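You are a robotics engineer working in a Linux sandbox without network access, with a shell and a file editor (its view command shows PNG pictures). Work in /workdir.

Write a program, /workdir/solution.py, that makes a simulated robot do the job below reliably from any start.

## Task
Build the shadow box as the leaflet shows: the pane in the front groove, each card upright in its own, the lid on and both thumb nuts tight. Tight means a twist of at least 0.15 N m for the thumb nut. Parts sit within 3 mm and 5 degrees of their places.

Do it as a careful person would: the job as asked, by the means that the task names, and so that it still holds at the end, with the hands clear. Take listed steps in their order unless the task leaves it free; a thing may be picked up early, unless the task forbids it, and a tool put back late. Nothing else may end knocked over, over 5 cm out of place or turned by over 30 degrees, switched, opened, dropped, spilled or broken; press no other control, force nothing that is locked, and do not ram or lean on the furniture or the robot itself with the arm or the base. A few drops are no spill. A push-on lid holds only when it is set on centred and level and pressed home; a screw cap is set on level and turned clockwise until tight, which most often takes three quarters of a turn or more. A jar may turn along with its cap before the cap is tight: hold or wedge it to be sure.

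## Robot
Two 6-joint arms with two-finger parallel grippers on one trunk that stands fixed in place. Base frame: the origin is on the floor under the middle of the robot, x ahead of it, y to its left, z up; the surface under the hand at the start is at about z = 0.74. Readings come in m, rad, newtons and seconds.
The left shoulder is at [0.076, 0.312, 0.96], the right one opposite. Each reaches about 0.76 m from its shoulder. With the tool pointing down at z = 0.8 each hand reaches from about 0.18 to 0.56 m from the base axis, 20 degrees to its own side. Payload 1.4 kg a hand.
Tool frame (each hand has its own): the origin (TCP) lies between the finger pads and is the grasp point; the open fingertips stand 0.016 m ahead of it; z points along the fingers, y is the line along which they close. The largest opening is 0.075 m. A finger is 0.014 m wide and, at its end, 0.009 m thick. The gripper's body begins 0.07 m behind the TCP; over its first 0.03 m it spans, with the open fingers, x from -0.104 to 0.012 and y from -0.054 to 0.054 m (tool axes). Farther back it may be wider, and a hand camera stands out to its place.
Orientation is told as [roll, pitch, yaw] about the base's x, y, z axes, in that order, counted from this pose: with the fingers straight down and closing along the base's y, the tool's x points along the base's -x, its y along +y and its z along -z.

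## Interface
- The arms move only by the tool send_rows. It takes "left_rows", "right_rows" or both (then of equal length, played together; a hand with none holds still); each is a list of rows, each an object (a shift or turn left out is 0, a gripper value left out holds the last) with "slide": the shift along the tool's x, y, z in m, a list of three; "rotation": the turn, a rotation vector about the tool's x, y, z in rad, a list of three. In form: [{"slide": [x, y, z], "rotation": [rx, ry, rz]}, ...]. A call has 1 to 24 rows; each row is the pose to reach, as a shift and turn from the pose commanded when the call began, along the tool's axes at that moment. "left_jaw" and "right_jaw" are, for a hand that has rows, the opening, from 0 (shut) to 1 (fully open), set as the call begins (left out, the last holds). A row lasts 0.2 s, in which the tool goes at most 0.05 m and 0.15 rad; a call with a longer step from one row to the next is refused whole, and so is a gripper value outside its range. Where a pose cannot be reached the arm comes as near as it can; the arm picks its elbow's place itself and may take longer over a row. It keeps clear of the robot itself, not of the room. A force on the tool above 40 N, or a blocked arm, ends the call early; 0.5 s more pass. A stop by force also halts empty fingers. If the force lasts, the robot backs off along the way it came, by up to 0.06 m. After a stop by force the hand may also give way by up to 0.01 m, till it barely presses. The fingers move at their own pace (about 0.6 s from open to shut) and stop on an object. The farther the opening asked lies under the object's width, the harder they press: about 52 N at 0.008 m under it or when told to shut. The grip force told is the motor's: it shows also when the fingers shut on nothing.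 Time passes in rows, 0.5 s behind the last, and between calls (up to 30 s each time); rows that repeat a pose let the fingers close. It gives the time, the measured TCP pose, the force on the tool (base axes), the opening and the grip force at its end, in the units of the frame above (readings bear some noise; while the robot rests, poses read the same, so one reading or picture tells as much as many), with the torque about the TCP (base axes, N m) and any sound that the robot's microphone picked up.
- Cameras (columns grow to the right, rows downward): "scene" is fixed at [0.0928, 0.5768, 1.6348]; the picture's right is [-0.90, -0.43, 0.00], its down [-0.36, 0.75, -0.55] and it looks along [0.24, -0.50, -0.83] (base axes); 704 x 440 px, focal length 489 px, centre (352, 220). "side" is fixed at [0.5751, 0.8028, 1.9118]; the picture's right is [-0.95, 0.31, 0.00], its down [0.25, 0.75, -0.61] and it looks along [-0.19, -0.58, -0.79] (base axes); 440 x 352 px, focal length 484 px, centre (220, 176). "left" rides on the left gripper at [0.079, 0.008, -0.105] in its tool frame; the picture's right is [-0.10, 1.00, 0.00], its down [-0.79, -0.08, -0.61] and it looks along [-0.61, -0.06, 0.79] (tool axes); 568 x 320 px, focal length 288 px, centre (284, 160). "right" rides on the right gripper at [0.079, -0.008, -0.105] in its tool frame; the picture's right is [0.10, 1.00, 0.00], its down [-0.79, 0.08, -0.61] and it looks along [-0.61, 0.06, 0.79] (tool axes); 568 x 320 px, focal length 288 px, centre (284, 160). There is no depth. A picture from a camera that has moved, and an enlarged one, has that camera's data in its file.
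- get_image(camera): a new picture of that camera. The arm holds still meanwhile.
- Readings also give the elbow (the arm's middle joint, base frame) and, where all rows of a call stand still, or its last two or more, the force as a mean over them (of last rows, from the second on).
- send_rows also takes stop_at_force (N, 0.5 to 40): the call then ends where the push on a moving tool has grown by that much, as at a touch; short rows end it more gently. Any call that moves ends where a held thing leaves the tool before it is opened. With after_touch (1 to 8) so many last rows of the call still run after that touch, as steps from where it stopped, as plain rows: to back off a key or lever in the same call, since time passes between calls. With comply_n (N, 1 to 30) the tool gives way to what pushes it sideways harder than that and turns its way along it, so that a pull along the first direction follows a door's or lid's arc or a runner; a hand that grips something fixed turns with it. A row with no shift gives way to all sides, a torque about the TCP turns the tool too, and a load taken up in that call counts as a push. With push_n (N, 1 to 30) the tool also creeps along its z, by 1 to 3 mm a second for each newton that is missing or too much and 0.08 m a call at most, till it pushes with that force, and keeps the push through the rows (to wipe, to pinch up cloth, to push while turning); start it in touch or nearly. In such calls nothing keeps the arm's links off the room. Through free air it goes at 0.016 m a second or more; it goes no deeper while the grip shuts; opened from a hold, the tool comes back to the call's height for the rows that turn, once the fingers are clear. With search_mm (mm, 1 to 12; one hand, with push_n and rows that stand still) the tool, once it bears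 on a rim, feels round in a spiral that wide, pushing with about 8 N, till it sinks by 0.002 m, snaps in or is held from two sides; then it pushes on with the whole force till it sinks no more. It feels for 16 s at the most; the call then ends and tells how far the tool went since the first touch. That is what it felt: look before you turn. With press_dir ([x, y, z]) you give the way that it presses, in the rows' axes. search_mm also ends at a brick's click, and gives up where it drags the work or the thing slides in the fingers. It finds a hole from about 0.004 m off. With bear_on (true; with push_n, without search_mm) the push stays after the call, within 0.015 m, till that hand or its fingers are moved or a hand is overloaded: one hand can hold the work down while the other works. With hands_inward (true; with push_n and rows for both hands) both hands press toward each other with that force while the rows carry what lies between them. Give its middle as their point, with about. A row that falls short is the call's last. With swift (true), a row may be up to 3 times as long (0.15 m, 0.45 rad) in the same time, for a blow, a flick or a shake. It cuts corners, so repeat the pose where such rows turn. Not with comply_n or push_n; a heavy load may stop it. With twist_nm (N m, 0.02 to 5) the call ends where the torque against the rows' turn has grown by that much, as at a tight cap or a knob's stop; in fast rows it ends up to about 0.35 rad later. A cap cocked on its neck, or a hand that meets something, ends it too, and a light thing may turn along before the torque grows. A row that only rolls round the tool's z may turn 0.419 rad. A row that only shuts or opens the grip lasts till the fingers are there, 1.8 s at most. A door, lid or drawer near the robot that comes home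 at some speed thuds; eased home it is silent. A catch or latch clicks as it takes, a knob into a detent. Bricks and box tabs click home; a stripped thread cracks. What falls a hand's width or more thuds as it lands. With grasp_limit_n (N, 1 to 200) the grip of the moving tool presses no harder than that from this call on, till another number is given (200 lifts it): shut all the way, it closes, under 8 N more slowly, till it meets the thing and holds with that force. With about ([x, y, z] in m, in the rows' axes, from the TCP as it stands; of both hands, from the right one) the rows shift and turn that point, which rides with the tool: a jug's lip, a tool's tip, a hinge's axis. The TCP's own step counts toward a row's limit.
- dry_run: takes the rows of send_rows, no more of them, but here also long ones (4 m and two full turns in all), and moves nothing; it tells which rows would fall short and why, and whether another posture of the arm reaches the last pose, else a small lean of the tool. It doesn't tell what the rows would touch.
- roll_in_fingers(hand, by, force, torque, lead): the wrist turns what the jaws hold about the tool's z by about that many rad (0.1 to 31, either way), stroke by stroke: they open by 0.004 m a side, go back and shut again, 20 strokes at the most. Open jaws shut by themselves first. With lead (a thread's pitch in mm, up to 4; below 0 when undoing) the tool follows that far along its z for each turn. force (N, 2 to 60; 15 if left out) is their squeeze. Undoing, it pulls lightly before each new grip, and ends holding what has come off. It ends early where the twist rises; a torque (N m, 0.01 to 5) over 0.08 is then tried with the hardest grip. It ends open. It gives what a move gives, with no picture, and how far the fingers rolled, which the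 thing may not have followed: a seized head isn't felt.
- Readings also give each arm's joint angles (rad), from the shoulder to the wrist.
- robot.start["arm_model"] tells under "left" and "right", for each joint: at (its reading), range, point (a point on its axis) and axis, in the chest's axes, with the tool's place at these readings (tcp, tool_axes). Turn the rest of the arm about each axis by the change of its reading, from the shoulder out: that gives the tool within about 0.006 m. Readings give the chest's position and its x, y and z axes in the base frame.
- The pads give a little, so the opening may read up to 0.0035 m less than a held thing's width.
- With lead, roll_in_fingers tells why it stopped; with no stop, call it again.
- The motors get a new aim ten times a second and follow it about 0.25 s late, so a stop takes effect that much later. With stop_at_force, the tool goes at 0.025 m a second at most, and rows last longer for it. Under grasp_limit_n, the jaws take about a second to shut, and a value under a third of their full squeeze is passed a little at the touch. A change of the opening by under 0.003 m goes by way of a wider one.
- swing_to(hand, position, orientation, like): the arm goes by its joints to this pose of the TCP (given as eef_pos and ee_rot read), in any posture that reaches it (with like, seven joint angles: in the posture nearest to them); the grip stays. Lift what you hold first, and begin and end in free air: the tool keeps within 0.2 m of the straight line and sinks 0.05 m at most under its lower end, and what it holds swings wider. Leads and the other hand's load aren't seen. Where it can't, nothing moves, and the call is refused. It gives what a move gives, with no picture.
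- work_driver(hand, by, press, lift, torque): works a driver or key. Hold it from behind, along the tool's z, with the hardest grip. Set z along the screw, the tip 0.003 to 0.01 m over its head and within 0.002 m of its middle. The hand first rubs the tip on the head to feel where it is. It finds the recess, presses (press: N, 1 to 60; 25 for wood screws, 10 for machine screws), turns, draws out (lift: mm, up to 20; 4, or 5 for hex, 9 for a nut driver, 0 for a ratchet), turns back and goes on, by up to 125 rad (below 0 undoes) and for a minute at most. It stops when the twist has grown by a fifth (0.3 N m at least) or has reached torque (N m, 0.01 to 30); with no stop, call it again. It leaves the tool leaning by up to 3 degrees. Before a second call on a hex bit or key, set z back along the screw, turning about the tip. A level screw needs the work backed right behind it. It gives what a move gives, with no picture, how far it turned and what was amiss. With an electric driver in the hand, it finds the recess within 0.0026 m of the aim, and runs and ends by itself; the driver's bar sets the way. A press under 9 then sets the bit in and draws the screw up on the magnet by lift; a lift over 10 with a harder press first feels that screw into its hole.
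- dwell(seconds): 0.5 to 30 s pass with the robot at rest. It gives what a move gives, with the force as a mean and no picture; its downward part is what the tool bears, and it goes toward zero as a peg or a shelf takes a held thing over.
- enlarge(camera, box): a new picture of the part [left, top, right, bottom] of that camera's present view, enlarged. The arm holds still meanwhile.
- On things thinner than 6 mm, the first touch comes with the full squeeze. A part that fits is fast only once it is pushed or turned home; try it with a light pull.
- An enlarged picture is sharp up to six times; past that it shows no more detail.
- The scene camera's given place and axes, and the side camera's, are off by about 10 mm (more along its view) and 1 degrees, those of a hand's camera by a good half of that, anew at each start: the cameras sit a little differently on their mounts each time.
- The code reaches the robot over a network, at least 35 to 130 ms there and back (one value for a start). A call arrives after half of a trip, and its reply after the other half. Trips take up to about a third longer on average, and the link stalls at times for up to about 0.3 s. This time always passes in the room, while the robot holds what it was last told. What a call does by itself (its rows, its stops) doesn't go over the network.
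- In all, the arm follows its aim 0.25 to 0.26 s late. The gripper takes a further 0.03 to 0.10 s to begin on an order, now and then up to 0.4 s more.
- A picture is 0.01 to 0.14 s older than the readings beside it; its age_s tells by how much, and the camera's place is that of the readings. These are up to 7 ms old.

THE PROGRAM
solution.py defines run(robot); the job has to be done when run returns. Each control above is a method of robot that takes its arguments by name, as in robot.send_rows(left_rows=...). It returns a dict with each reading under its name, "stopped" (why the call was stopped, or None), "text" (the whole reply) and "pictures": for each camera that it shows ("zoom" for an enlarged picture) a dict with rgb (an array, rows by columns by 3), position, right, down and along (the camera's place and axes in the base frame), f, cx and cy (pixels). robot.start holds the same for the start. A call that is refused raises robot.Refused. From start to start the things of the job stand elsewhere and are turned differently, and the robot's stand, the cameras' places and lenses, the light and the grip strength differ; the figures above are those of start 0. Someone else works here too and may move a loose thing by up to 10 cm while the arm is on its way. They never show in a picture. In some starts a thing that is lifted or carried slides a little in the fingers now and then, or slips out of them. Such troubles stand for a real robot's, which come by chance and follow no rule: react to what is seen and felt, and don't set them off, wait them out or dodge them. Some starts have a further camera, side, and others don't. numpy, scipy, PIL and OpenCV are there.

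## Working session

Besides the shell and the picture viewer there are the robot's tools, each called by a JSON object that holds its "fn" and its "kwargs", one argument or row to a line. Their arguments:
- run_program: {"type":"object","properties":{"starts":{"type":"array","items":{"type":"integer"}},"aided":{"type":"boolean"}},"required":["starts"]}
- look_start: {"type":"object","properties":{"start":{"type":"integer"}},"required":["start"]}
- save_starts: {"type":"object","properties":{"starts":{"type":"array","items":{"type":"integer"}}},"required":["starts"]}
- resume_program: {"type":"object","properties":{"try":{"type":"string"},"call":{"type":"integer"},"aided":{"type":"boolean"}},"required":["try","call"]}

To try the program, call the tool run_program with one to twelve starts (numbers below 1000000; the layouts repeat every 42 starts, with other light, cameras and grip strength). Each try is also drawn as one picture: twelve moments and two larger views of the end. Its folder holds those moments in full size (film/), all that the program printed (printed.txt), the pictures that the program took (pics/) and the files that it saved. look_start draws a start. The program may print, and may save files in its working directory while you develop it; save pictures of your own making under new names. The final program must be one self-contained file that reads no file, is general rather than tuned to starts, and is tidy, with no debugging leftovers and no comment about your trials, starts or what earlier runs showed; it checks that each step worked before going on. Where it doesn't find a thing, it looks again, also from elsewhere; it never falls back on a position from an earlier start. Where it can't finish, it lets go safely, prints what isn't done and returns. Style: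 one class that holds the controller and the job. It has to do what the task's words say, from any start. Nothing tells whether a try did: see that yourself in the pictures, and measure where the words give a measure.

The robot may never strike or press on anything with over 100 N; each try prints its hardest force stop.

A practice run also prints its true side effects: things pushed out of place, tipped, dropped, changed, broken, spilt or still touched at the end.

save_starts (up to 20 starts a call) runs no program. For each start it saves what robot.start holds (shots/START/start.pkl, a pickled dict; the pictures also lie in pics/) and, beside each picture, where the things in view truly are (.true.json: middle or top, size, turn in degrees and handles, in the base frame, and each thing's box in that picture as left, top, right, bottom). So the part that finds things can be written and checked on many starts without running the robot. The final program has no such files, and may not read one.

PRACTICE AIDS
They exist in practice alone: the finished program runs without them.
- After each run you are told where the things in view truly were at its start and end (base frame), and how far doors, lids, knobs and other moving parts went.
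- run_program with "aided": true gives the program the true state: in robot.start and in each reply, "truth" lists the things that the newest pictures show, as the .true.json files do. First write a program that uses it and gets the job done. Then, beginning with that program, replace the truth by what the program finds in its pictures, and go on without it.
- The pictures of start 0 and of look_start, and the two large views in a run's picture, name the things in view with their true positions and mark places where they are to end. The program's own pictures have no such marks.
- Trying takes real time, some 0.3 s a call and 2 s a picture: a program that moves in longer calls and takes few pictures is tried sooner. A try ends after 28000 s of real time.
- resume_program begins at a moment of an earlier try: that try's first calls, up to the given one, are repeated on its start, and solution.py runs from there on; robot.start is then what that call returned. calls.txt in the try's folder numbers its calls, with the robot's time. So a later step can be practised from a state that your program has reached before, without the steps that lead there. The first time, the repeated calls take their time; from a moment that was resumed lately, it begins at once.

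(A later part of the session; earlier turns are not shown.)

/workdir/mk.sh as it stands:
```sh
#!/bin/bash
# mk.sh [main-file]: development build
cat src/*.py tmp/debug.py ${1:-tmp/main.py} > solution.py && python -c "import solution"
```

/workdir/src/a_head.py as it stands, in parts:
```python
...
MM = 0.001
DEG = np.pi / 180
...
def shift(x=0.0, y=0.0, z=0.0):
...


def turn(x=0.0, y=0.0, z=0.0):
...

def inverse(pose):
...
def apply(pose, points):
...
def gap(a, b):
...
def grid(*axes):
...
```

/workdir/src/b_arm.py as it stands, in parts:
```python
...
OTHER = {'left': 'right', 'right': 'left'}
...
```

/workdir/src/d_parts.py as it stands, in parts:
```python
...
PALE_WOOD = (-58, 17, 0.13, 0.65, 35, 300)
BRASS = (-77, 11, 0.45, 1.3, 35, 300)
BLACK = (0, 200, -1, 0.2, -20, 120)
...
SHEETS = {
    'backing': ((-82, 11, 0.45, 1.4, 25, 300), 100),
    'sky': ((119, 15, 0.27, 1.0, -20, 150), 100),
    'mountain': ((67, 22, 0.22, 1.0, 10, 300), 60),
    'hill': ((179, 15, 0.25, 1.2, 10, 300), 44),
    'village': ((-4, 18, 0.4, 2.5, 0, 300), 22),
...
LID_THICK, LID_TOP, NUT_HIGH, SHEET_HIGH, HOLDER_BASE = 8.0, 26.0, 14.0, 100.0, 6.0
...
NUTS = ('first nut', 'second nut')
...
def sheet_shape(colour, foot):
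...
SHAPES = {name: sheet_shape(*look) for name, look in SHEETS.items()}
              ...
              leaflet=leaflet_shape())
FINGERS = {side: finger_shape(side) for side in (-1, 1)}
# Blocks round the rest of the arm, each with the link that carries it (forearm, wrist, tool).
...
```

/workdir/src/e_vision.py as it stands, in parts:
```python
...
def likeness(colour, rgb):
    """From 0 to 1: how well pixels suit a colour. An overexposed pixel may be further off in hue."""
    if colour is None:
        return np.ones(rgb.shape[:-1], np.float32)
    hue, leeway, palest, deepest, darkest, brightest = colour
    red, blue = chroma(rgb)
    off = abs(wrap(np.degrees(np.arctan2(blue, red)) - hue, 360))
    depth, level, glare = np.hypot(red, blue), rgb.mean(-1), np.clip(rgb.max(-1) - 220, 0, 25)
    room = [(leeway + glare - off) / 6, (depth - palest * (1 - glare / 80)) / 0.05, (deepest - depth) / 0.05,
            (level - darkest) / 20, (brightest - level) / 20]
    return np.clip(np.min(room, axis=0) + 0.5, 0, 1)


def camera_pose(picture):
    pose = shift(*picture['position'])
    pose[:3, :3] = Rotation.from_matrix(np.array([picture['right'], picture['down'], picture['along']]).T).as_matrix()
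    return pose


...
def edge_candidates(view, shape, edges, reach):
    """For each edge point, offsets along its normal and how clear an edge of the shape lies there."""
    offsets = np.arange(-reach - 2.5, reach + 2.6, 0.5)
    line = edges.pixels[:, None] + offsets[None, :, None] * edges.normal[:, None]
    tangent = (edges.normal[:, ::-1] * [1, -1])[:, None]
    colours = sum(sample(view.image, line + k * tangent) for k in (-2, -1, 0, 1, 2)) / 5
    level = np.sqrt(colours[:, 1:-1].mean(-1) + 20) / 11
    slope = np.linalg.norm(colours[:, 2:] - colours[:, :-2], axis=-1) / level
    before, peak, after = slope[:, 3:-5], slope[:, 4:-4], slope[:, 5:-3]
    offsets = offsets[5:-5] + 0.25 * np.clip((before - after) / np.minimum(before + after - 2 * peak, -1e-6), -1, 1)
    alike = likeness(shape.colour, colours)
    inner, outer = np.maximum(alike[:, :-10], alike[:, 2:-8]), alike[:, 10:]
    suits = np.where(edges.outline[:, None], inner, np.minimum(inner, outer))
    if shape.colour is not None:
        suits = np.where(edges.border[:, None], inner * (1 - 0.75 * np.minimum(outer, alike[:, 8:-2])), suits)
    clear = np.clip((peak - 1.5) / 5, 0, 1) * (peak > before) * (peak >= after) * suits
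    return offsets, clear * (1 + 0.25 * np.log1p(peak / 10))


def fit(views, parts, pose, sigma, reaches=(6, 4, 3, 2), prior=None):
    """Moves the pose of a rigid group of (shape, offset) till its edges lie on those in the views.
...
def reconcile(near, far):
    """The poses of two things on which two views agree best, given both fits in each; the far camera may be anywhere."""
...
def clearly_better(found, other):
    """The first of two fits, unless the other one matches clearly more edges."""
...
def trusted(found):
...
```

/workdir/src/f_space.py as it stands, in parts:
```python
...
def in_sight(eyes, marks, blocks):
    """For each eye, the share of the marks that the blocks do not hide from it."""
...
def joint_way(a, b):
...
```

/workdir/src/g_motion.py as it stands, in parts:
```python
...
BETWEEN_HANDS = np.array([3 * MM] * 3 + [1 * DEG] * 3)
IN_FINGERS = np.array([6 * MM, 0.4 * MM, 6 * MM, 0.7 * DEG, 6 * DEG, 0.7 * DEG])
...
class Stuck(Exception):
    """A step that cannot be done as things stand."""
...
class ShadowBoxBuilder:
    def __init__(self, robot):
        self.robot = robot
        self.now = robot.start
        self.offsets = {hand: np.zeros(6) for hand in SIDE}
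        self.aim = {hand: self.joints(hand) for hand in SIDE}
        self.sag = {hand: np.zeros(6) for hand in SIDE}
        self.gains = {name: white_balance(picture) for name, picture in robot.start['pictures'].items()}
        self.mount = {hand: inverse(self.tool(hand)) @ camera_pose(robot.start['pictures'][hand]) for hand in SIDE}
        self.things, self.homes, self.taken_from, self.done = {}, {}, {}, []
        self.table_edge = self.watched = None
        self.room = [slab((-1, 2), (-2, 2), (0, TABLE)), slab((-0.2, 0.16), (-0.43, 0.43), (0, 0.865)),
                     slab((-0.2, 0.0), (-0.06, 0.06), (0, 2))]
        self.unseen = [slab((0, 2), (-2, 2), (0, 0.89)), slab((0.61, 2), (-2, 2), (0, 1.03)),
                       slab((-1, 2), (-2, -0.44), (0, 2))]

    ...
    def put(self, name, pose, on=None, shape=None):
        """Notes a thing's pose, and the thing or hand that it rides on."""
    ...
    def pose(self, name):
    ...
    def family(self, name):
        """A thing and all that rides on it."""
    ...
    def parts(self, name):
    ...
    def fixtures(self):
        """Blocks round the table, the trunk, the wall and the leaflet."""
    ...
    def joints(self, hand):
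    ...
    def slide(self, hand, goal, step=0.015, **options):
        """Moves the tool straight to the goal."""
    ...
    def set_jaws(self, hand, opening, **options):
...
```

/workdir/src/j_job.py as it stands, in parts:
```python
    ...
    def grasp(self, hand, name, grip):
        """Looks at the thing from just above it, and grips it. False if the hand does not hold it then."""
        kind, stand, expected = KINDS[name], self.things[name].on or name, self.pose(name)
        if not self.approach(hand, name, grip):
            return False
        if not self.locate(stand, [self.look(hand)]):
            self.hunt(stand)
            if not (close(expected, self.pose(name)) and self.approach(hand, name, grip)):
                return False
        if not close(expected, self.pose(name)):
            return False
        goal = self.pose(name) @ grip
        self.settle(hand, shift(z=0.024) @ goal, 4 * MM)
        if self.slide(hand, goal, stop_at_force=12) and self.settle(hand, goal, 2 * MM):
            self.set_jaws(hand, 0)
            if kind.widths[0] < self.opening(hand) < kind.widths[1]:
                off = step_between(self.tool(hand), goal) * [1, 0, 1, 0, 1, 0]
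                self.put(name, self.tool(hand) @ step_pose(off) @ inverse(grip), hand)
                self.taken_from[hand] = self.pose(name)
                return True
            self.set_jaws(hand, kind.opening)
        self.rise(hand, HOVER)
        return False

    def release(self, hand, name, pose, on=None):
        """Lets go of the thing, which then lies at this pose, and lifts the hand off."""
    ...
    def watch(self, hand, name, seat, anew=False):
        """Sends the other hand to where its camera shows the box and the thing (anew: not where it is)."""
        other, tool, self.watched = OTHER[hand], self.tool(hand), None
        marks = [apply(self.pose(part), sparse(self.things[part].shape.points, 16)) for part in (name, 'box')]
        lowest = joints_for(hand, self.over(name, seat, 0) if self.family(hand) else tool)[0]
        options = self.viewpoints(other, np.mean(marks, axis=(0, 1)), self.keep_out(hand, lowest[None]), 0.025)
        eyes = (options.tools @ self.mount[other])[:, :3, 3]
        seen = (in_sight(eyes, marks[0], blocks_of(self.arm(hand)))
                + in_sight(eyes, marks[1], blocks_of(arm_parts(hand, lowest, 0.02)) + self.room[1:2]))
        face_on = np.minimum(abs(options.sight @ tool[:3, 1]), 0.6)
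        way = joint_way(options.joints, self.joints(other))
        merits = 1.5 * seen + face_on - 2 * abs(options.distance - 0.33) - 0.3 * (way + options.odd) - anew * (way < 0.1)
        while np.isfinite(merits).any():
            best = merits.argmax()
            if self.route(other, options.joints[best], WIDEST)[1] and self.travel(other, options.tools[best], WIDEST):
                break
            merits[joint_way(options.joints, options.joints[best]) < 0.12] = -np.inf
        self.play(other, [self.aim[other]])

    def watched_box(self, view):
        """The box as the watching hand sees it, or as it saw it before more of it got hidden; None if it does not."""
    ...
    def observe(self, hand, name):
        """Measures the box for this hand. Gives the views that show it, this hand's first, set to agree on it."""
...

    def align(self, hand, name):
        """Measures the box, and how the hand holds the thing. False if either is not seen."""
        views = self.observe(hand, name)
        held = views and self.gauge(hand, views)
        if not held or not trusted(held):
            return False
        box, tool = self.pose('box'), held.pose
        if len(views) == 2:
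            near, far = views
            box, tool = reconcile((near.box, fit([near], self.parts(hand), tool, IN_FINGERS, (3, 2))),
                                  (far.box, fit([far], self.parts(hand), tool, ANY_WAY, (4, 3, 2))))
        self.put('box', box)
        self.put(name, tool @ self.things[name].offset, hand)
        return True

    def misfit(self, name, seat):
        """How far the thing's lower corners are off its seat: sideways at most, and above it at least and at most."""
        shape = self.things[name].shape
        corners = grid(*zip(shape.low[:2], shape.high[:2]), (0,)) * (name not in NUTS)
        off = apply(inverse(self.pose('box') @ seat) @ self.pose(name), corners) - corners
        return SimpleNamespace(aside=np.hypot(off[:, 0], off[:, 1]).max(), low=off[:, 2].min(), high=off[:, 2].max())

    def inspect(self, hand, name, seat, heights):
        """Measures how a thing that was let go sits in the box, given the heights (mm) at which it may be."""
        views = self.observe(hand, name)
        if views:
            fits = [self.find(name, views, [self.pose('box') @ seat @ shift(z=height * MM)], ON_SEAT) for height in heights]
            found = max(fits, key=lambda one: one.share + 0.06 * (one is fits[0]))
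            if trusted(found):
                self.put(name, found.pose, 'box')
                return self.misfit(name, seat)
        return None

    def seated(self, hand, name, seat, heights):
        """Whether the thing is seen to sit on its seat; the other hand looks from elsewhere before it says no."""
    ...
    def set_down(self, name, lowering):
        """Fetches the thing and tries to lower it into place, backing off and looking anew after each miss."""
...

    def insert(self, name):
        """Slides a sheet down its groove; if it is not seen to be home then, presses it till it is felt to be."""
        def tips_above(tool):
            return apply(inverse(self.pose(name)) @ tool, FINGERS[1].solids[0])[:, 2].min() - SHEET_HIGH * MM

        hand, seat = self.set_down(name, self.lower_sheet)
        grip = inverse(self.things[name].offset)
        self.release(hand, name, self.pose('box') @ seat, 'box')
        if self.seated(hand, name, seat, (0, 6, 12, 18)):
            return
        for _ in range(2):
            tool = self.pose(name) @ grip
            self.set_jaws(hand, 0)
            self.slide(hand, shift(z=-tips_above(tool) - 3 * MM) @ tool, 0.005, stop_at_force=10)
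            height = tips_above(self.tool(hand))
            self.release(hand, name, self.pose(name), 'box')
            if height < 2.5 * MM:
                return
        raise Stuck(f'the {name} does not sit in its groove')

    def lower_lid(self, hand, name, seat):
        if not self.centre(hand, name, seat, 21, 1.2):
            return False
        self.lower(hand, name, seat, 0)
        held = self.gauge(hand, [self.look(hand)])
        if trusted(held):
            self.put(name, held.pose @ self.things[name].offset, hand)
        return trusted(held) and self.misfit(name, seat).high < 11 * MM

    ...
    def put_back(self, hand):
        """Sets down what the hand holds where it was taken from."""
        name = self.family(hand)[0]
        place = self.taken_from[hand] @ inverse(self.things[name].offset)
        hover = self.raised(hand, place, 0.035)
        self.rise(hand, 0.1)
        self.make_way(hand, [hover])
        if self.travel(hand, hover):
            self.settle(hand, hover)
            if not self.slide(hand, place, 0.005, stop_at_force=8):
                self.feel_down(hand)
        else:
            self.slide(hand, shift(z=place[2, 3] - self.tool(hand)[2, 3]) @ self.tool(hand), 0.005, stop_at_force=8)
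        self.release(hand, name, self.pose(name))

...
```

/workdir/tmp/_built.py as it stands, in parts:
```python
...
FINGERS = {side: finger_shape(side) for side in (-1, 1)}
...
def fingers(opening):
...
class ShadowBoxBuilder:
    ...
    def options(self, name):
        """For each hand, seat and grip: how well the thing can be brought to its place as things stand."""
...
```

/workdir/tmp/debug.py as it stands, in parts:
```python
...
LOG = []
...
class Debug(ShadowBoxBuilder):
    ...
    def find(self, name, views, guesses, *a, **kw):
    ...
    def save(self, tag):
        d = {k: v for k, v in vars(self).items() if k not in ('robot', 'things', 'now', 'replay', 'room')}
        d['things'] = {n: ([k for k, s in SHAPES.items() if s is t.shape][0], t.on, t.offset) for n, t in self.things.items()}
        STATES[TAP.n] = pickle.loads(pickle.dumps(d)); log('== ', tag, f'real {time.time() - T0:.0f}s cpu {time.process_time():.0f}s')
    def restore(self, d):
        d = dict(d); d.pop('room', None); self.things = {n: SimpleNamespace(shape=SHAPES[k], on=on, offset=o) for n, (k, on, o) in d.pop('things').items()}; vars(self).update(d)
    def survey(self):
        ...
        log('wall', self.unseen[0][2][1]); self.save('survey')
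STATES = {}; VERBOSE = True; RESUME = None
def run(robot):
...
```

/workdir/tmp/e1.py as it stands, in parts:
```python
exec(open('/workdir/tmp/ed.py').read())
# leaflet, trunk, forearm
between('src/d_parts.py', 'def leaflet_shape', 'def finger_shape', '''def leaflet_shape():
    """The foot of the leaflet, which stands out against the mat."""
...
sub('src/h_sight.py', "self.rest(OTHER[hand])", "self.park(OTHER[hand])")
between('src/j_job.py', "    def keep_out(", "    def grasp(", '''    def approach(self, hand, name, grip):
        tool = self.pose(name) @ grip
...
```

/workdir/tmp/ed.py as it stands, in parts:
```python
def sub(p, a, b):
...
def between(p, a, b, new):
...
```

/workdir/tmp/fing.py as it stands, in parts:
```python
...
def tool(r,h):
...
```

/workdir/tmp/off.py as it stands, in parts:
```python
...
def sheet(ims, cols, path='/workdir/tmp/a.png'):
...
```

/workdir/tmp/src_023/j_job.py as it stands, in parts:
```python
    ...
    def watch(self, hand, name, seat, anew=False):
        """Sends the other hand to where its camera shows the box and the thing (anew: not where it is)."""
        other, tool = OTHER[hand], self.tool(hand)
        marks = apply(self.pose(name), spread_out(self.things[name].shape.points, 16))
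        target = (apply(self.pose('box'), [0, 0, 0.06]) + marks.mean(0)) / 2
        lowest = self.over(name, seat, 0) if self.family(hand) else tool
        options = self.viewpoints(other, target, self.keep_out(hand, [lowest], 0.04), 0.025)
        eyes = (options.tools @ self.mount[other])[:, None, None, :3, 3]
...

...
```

View /workdir/tmp/a.png

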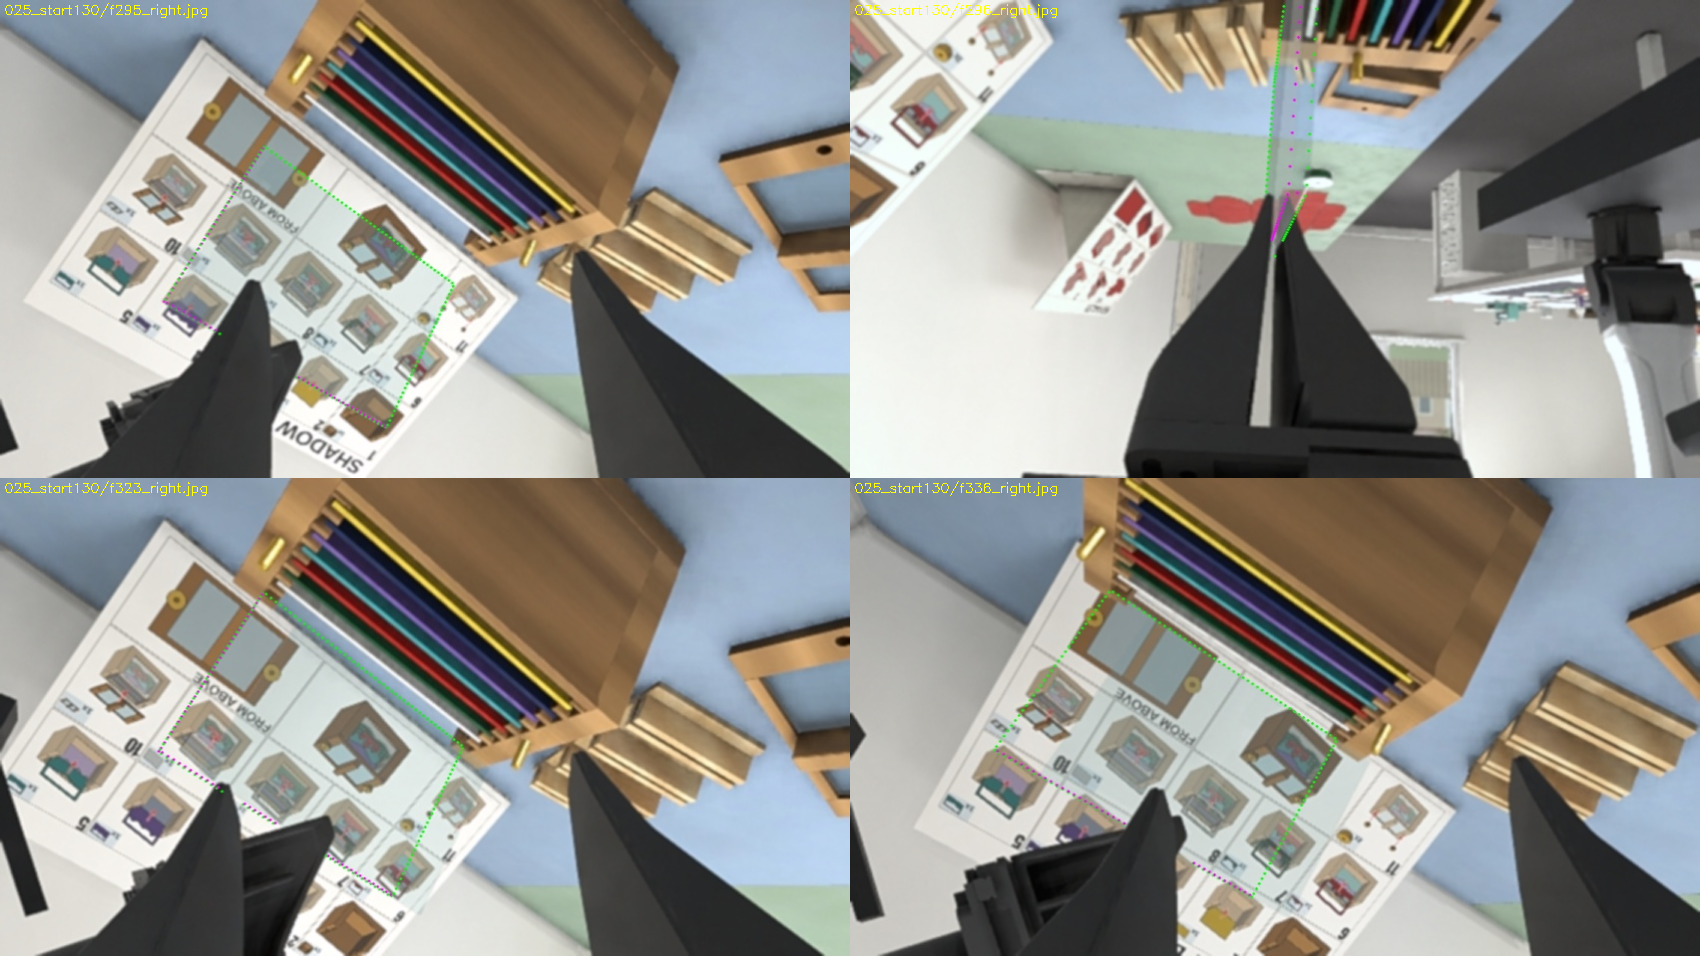

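```bash
cd /workdir; cp -r src tmp/src_025; cat > tmp/e5.py <<'EOF'
exec(open('tmp/ed.py').read())
sub('src/d_parts.py', "BRASS = (-77, 11, 0.45, 1.3, 35, 300)", "BRASS = (-77, 11, 0.45, 1.3, 12, 300)")
sub('src/d_parts.py', "FINGERS = {side:", "SEATED = {name: sheet_shape(colour, SHEET_HIGH) for name, (colour, _) in SHEETS.items()}\nFINGERS = {side:")
# tint test
sub('src/e_vision.py', '''    if colour is None:
        return np.ones(rgb.shape[:-1], np.float32)
''', '')
sub('src/e_vision.py', '''def camera_pose(picture):''', '''def tinted(inner, outer):
    """From 0 to 1: how much the inner pixels look like the outer ones under the pale blue veil of a clear sheet."""
    veil = inner - 0.72 * outer
    level, blue = veil.mean(-1), veil[..., 1:].mean(-1) - veil[..., 0]
    return np.clip(np.min([(level - 12) / 12, (95 - level) / 20, (blue - 2.5) / 4, (26 - blue) / 8], axis=0) + 0.5, 0, 1)


def camera_pose(picture):''')
between('src/e_vision.py', "    alike = likeness(shape.colour, colours)", "    clear = np.clip((peak", '''    if shape.opaque:
        alike = likeness(shape.colour, colours)
        inner, outer = np.maximum(alike[:, :-10], alike[:, 2:-8]), alike[:, 10:]
        suits = np.where(edges.outline[:, None], inner, np.minimum(inner, outer))
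        suits = np.where(edges.border[:, None], inner * (1 - 0.75 * np.minimum(outer, alike[:, 8:-2])), suits)
    else:
        suits = np.where(edges.outline[:, None], tinted(colours[:, :-10], colours[:, 10:]), 0.5)
''')
# watch
between('src/j_job.py', "        face_on = np.minimum", "        while np.isfinite", '''        face_on = np.minimum(abs(options.sight @ tool[:3, 0 if name in NUTS else 1]), 0.6)
        if not SHAPES[name.split()[-1]].opaque:
            seen += 0.5 * in_sight(marks[0].mean(0) + 0.6 * options.sight, marks[0], self.fixtures()[len(self.room):])
        way = joint_way(options.joints, self.joints(other))
        merits = 1.5 * seen + face_on - 2 * abs(options.distance - 0.33) - 0.3 * (way + options.odd) - anew * (way < 0.1)
''')
EOF
python tmp/e5.py; grep -n "watched" src/*.py
```

```text
src/g_motion.py:39:        self.table_edge = self.watched = None
src/j_job.py:76:        other, tool, self.watched = OTHER[hand], self.tool(hand), None
src/j_job.py:95:    def watched_box(self, view):
src/j_job.py:97:        found, before = self.refind('box', [view]), self.watched
src/j_job.py:105:        before, self.watched = self.watched, self.watched_box(far)
src/j_job.py:106:        guess, sigma = self.watched.pose if self.watched else self.pose('box'), BETWEEN_HANDS
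src/j_job.py:107:        if before and self.watched:
src/j_job.py:111:            if not self.watched:
src/j_job.py:115:        if not self.watched:
src/j_job.py:117:        far.pose = near.box.pose @ inverse(self.watched.pose) @ far.pose
src/j_job.py:118:        far.box = SimpleNamespace(pose=near.box.pose, firm=self.watched.firm)
```

```bash
cd /workdir; cat > tmp/e6.py <<'EOF'
exec(open('tmp/ed.py').read())
sub('src/j_job.py', "self.fixtures()[len(self.room):])", "self.fixtures()[-1:])")
sub('src/g_motion.py', "self.table_edge = self.watched = None", "self.table_edge = self.watched = self.mismatch = None")
sub('src/g_motion.py', "self.things, self.homes, self.taken_from, self.done", "self.things, self.homes, self.taken, self.done")
sub('src/j_job.py', "        other, tool, self.watched = OTHER[hand], self.tool(hand), None\n", "        other, tool = OTHER[hand], self.tool(hand)\n        self.watched = self.mismatch = None\n")
between('src/j_job.py', "        before, self.watched = self.watched, self.watched_box(far)", "    def misfit", '''        self.watched = self.watched_box(far)
        guess, sigma = self.watched.pose if self.watched else self.pose('box'), BETWEEN_HANDS
        if self.watched and self.mismatch is not None:
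            guess, sigma = self.mismatch @ guess, BETWEEN_HANDS / 3
        near.box = self.find('box', [near], [guess], sigma)
        seen = trusted(near.box)
        if not seen:
            near.box = fit([], [], guess, sigma)
        self.put('box', near.box.pose)
        if not self.watched:
            return [near] * seen
        mismatch = near.box.pose @ inverse(self.watched.pose)
        if seen:
            self.mismatch = mismatch
        far.pose, far.box = mismatch @ far.pose, SimpleNamespace(pose=near.box.pose, firm=self.watched.firm)
        return [near, far]

    def gauge(self, hand, views):
        """The tool pose that the held thing seems to have in the views, however it has slid in the fingers."""
        tool, offset = self.tool(hand), self.things[self.family(hand)[0]].offset
        as_taken = tool @ self.taken[hand].offset @ inverse(offset)
        held = self.find(hand, views, [tool, as_taken][:1 + (gap(tool, as_taken)[0] > 3 * MM)], IN_FINGERS)
        if held.share < 0.4:
            x, z, angle = grid((-0.018, -0.006, 0.006, 0.018), (-0.005, 0.005, 0.015), np.arange(-24, 25, 8) * DEG).T
            return clearly_better(held, self.find(hand, views, tool @ shift(x, 0, z) @ turn(y=angle), IN_FINGERS, 6))
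        return held

    def align(self, hand, name):
        """Measures the box, and how the hand holds the thing. False if either is not seen."""
        views = self.observe(hand, name)
        held = views and self.gauge(hand, views)
        if not held or not trusted(held):
            return False
        box, tool = self.pose('box'), held.pose
        if len(views) == 2:
            near, far = views
            box, tool = reconcile((near.box, fit([near], self.parts(hand), tool, IN_FINGERS, (3, 2))),
                                  (far.box, fit([far], self.parts(hand), tool, BETWEEN_HANDS, (6, 4, 3, 2))))
        self.put('box', box)
        self.put(name, tool @ self.things[name].offset, hand)
        return True

''')
sub('src/j_job.py', "self.taken_from[hand] = self.pose(name)", "self.taken[hand] = SimpleNamespace(pose=self.pose(name), offset=self.things[name].offset)")
sub('src/j_job.py', "self.taken_from[hand] @ inverse", "self.taken[hand].pose @ inverse")
between('src/j_job.py', "    def insert(self, name):", "    def lower_lid", '''    def press_home(self, hand, name, grip):
        """Presses on a sheet's top with the shut fingers. True if it is felt to be down in its groove."""
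        def tips_above(tool):
            return apply(inverse(self.pose(name)) @ tool, FINGERS[1].solids[0])[:, 2].min() - SHEET_HIGH * MM

        for _ in range(2):
            tool = self.pose(name) @ grip
            self.set_jaws(hand, 0)
            self.slide(hand, shift(z=-tips_above(tool) - 3 * MM) @ tool, 0.005, stop_at_force=10)
            height = tips_above(self.tool(hand))
            self.release(hand, name, self.pose(name), 'box')
            if height < 2.5 * MM:
                return True
        return False

    def insert(self, name):
        """Slides a sheet down its groove."""
        hand, seat = self.set_down(name, self.lower_sheet)
        grip = inverse(self.things[name].offset)
        self.release(hand, name, self.pose('box') @ seat, 'box')
        if not (self.seated(hand, name, seat, (0, 6, 12, 18)) or self.press_home(hand, name, grip)):
            raise Stuck(f'the {name} does not sit in its groove')
        self.put(name, self.pose(name), 'box', SEATED[name])

''')
sub('tmp/debug.py', "[k for k, s in SHAPES.items() if s is t.shape][0]", "[k for k, s in ALL.items() if s is t.shape][0]")
sub('tmp/debug.py', "shape=SHAPES[k], on=on", "shape=ALL[k], on=on")
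sub('tmp/debug.py', "STATES = {};", "ALL = {**SHAPES, **{'seated ' + k: s for k, s in SEATED.items()}}\nSTATES = {};")
sub('tmp/debug.py', "    def align(self, hand, name):\n", "    def align(self, hand, name):\n        self.save('a'); LOG.pop()\n")
sub('tmp/debug.py', "    def inspect(self, hand, name, seat, heights):\n", "    def inspect(self, hand, name, seat, heights):\n        self.save('i'); LOG.pop(); STATES[TAP.n]['args'] = hand, name, seat, heights\n")
EOF
python tmp/e6.py; ./mk.sh; grep -n "def save" -A4 tmp/debug.py
```

```text
102:    def save(self, tag):
103-        d = {k: v for k, v in vars(self).items() if k not in ('robot', 'things', 'now', 'replay', 'room')}
104-        d['things'] = {n: ([k for k, s in ALL.items() if s is t.shape][0], t.on, t.offset) for n, t in self.things.items()}
105-        STATES[TAP.n] = pickle.loads(pickle.dumps(d)); log('== ', tag, f'real {time.time() - T0:.0f}s cpu {time.process_time():.0f}s')
106-    def restore(self, d):
```

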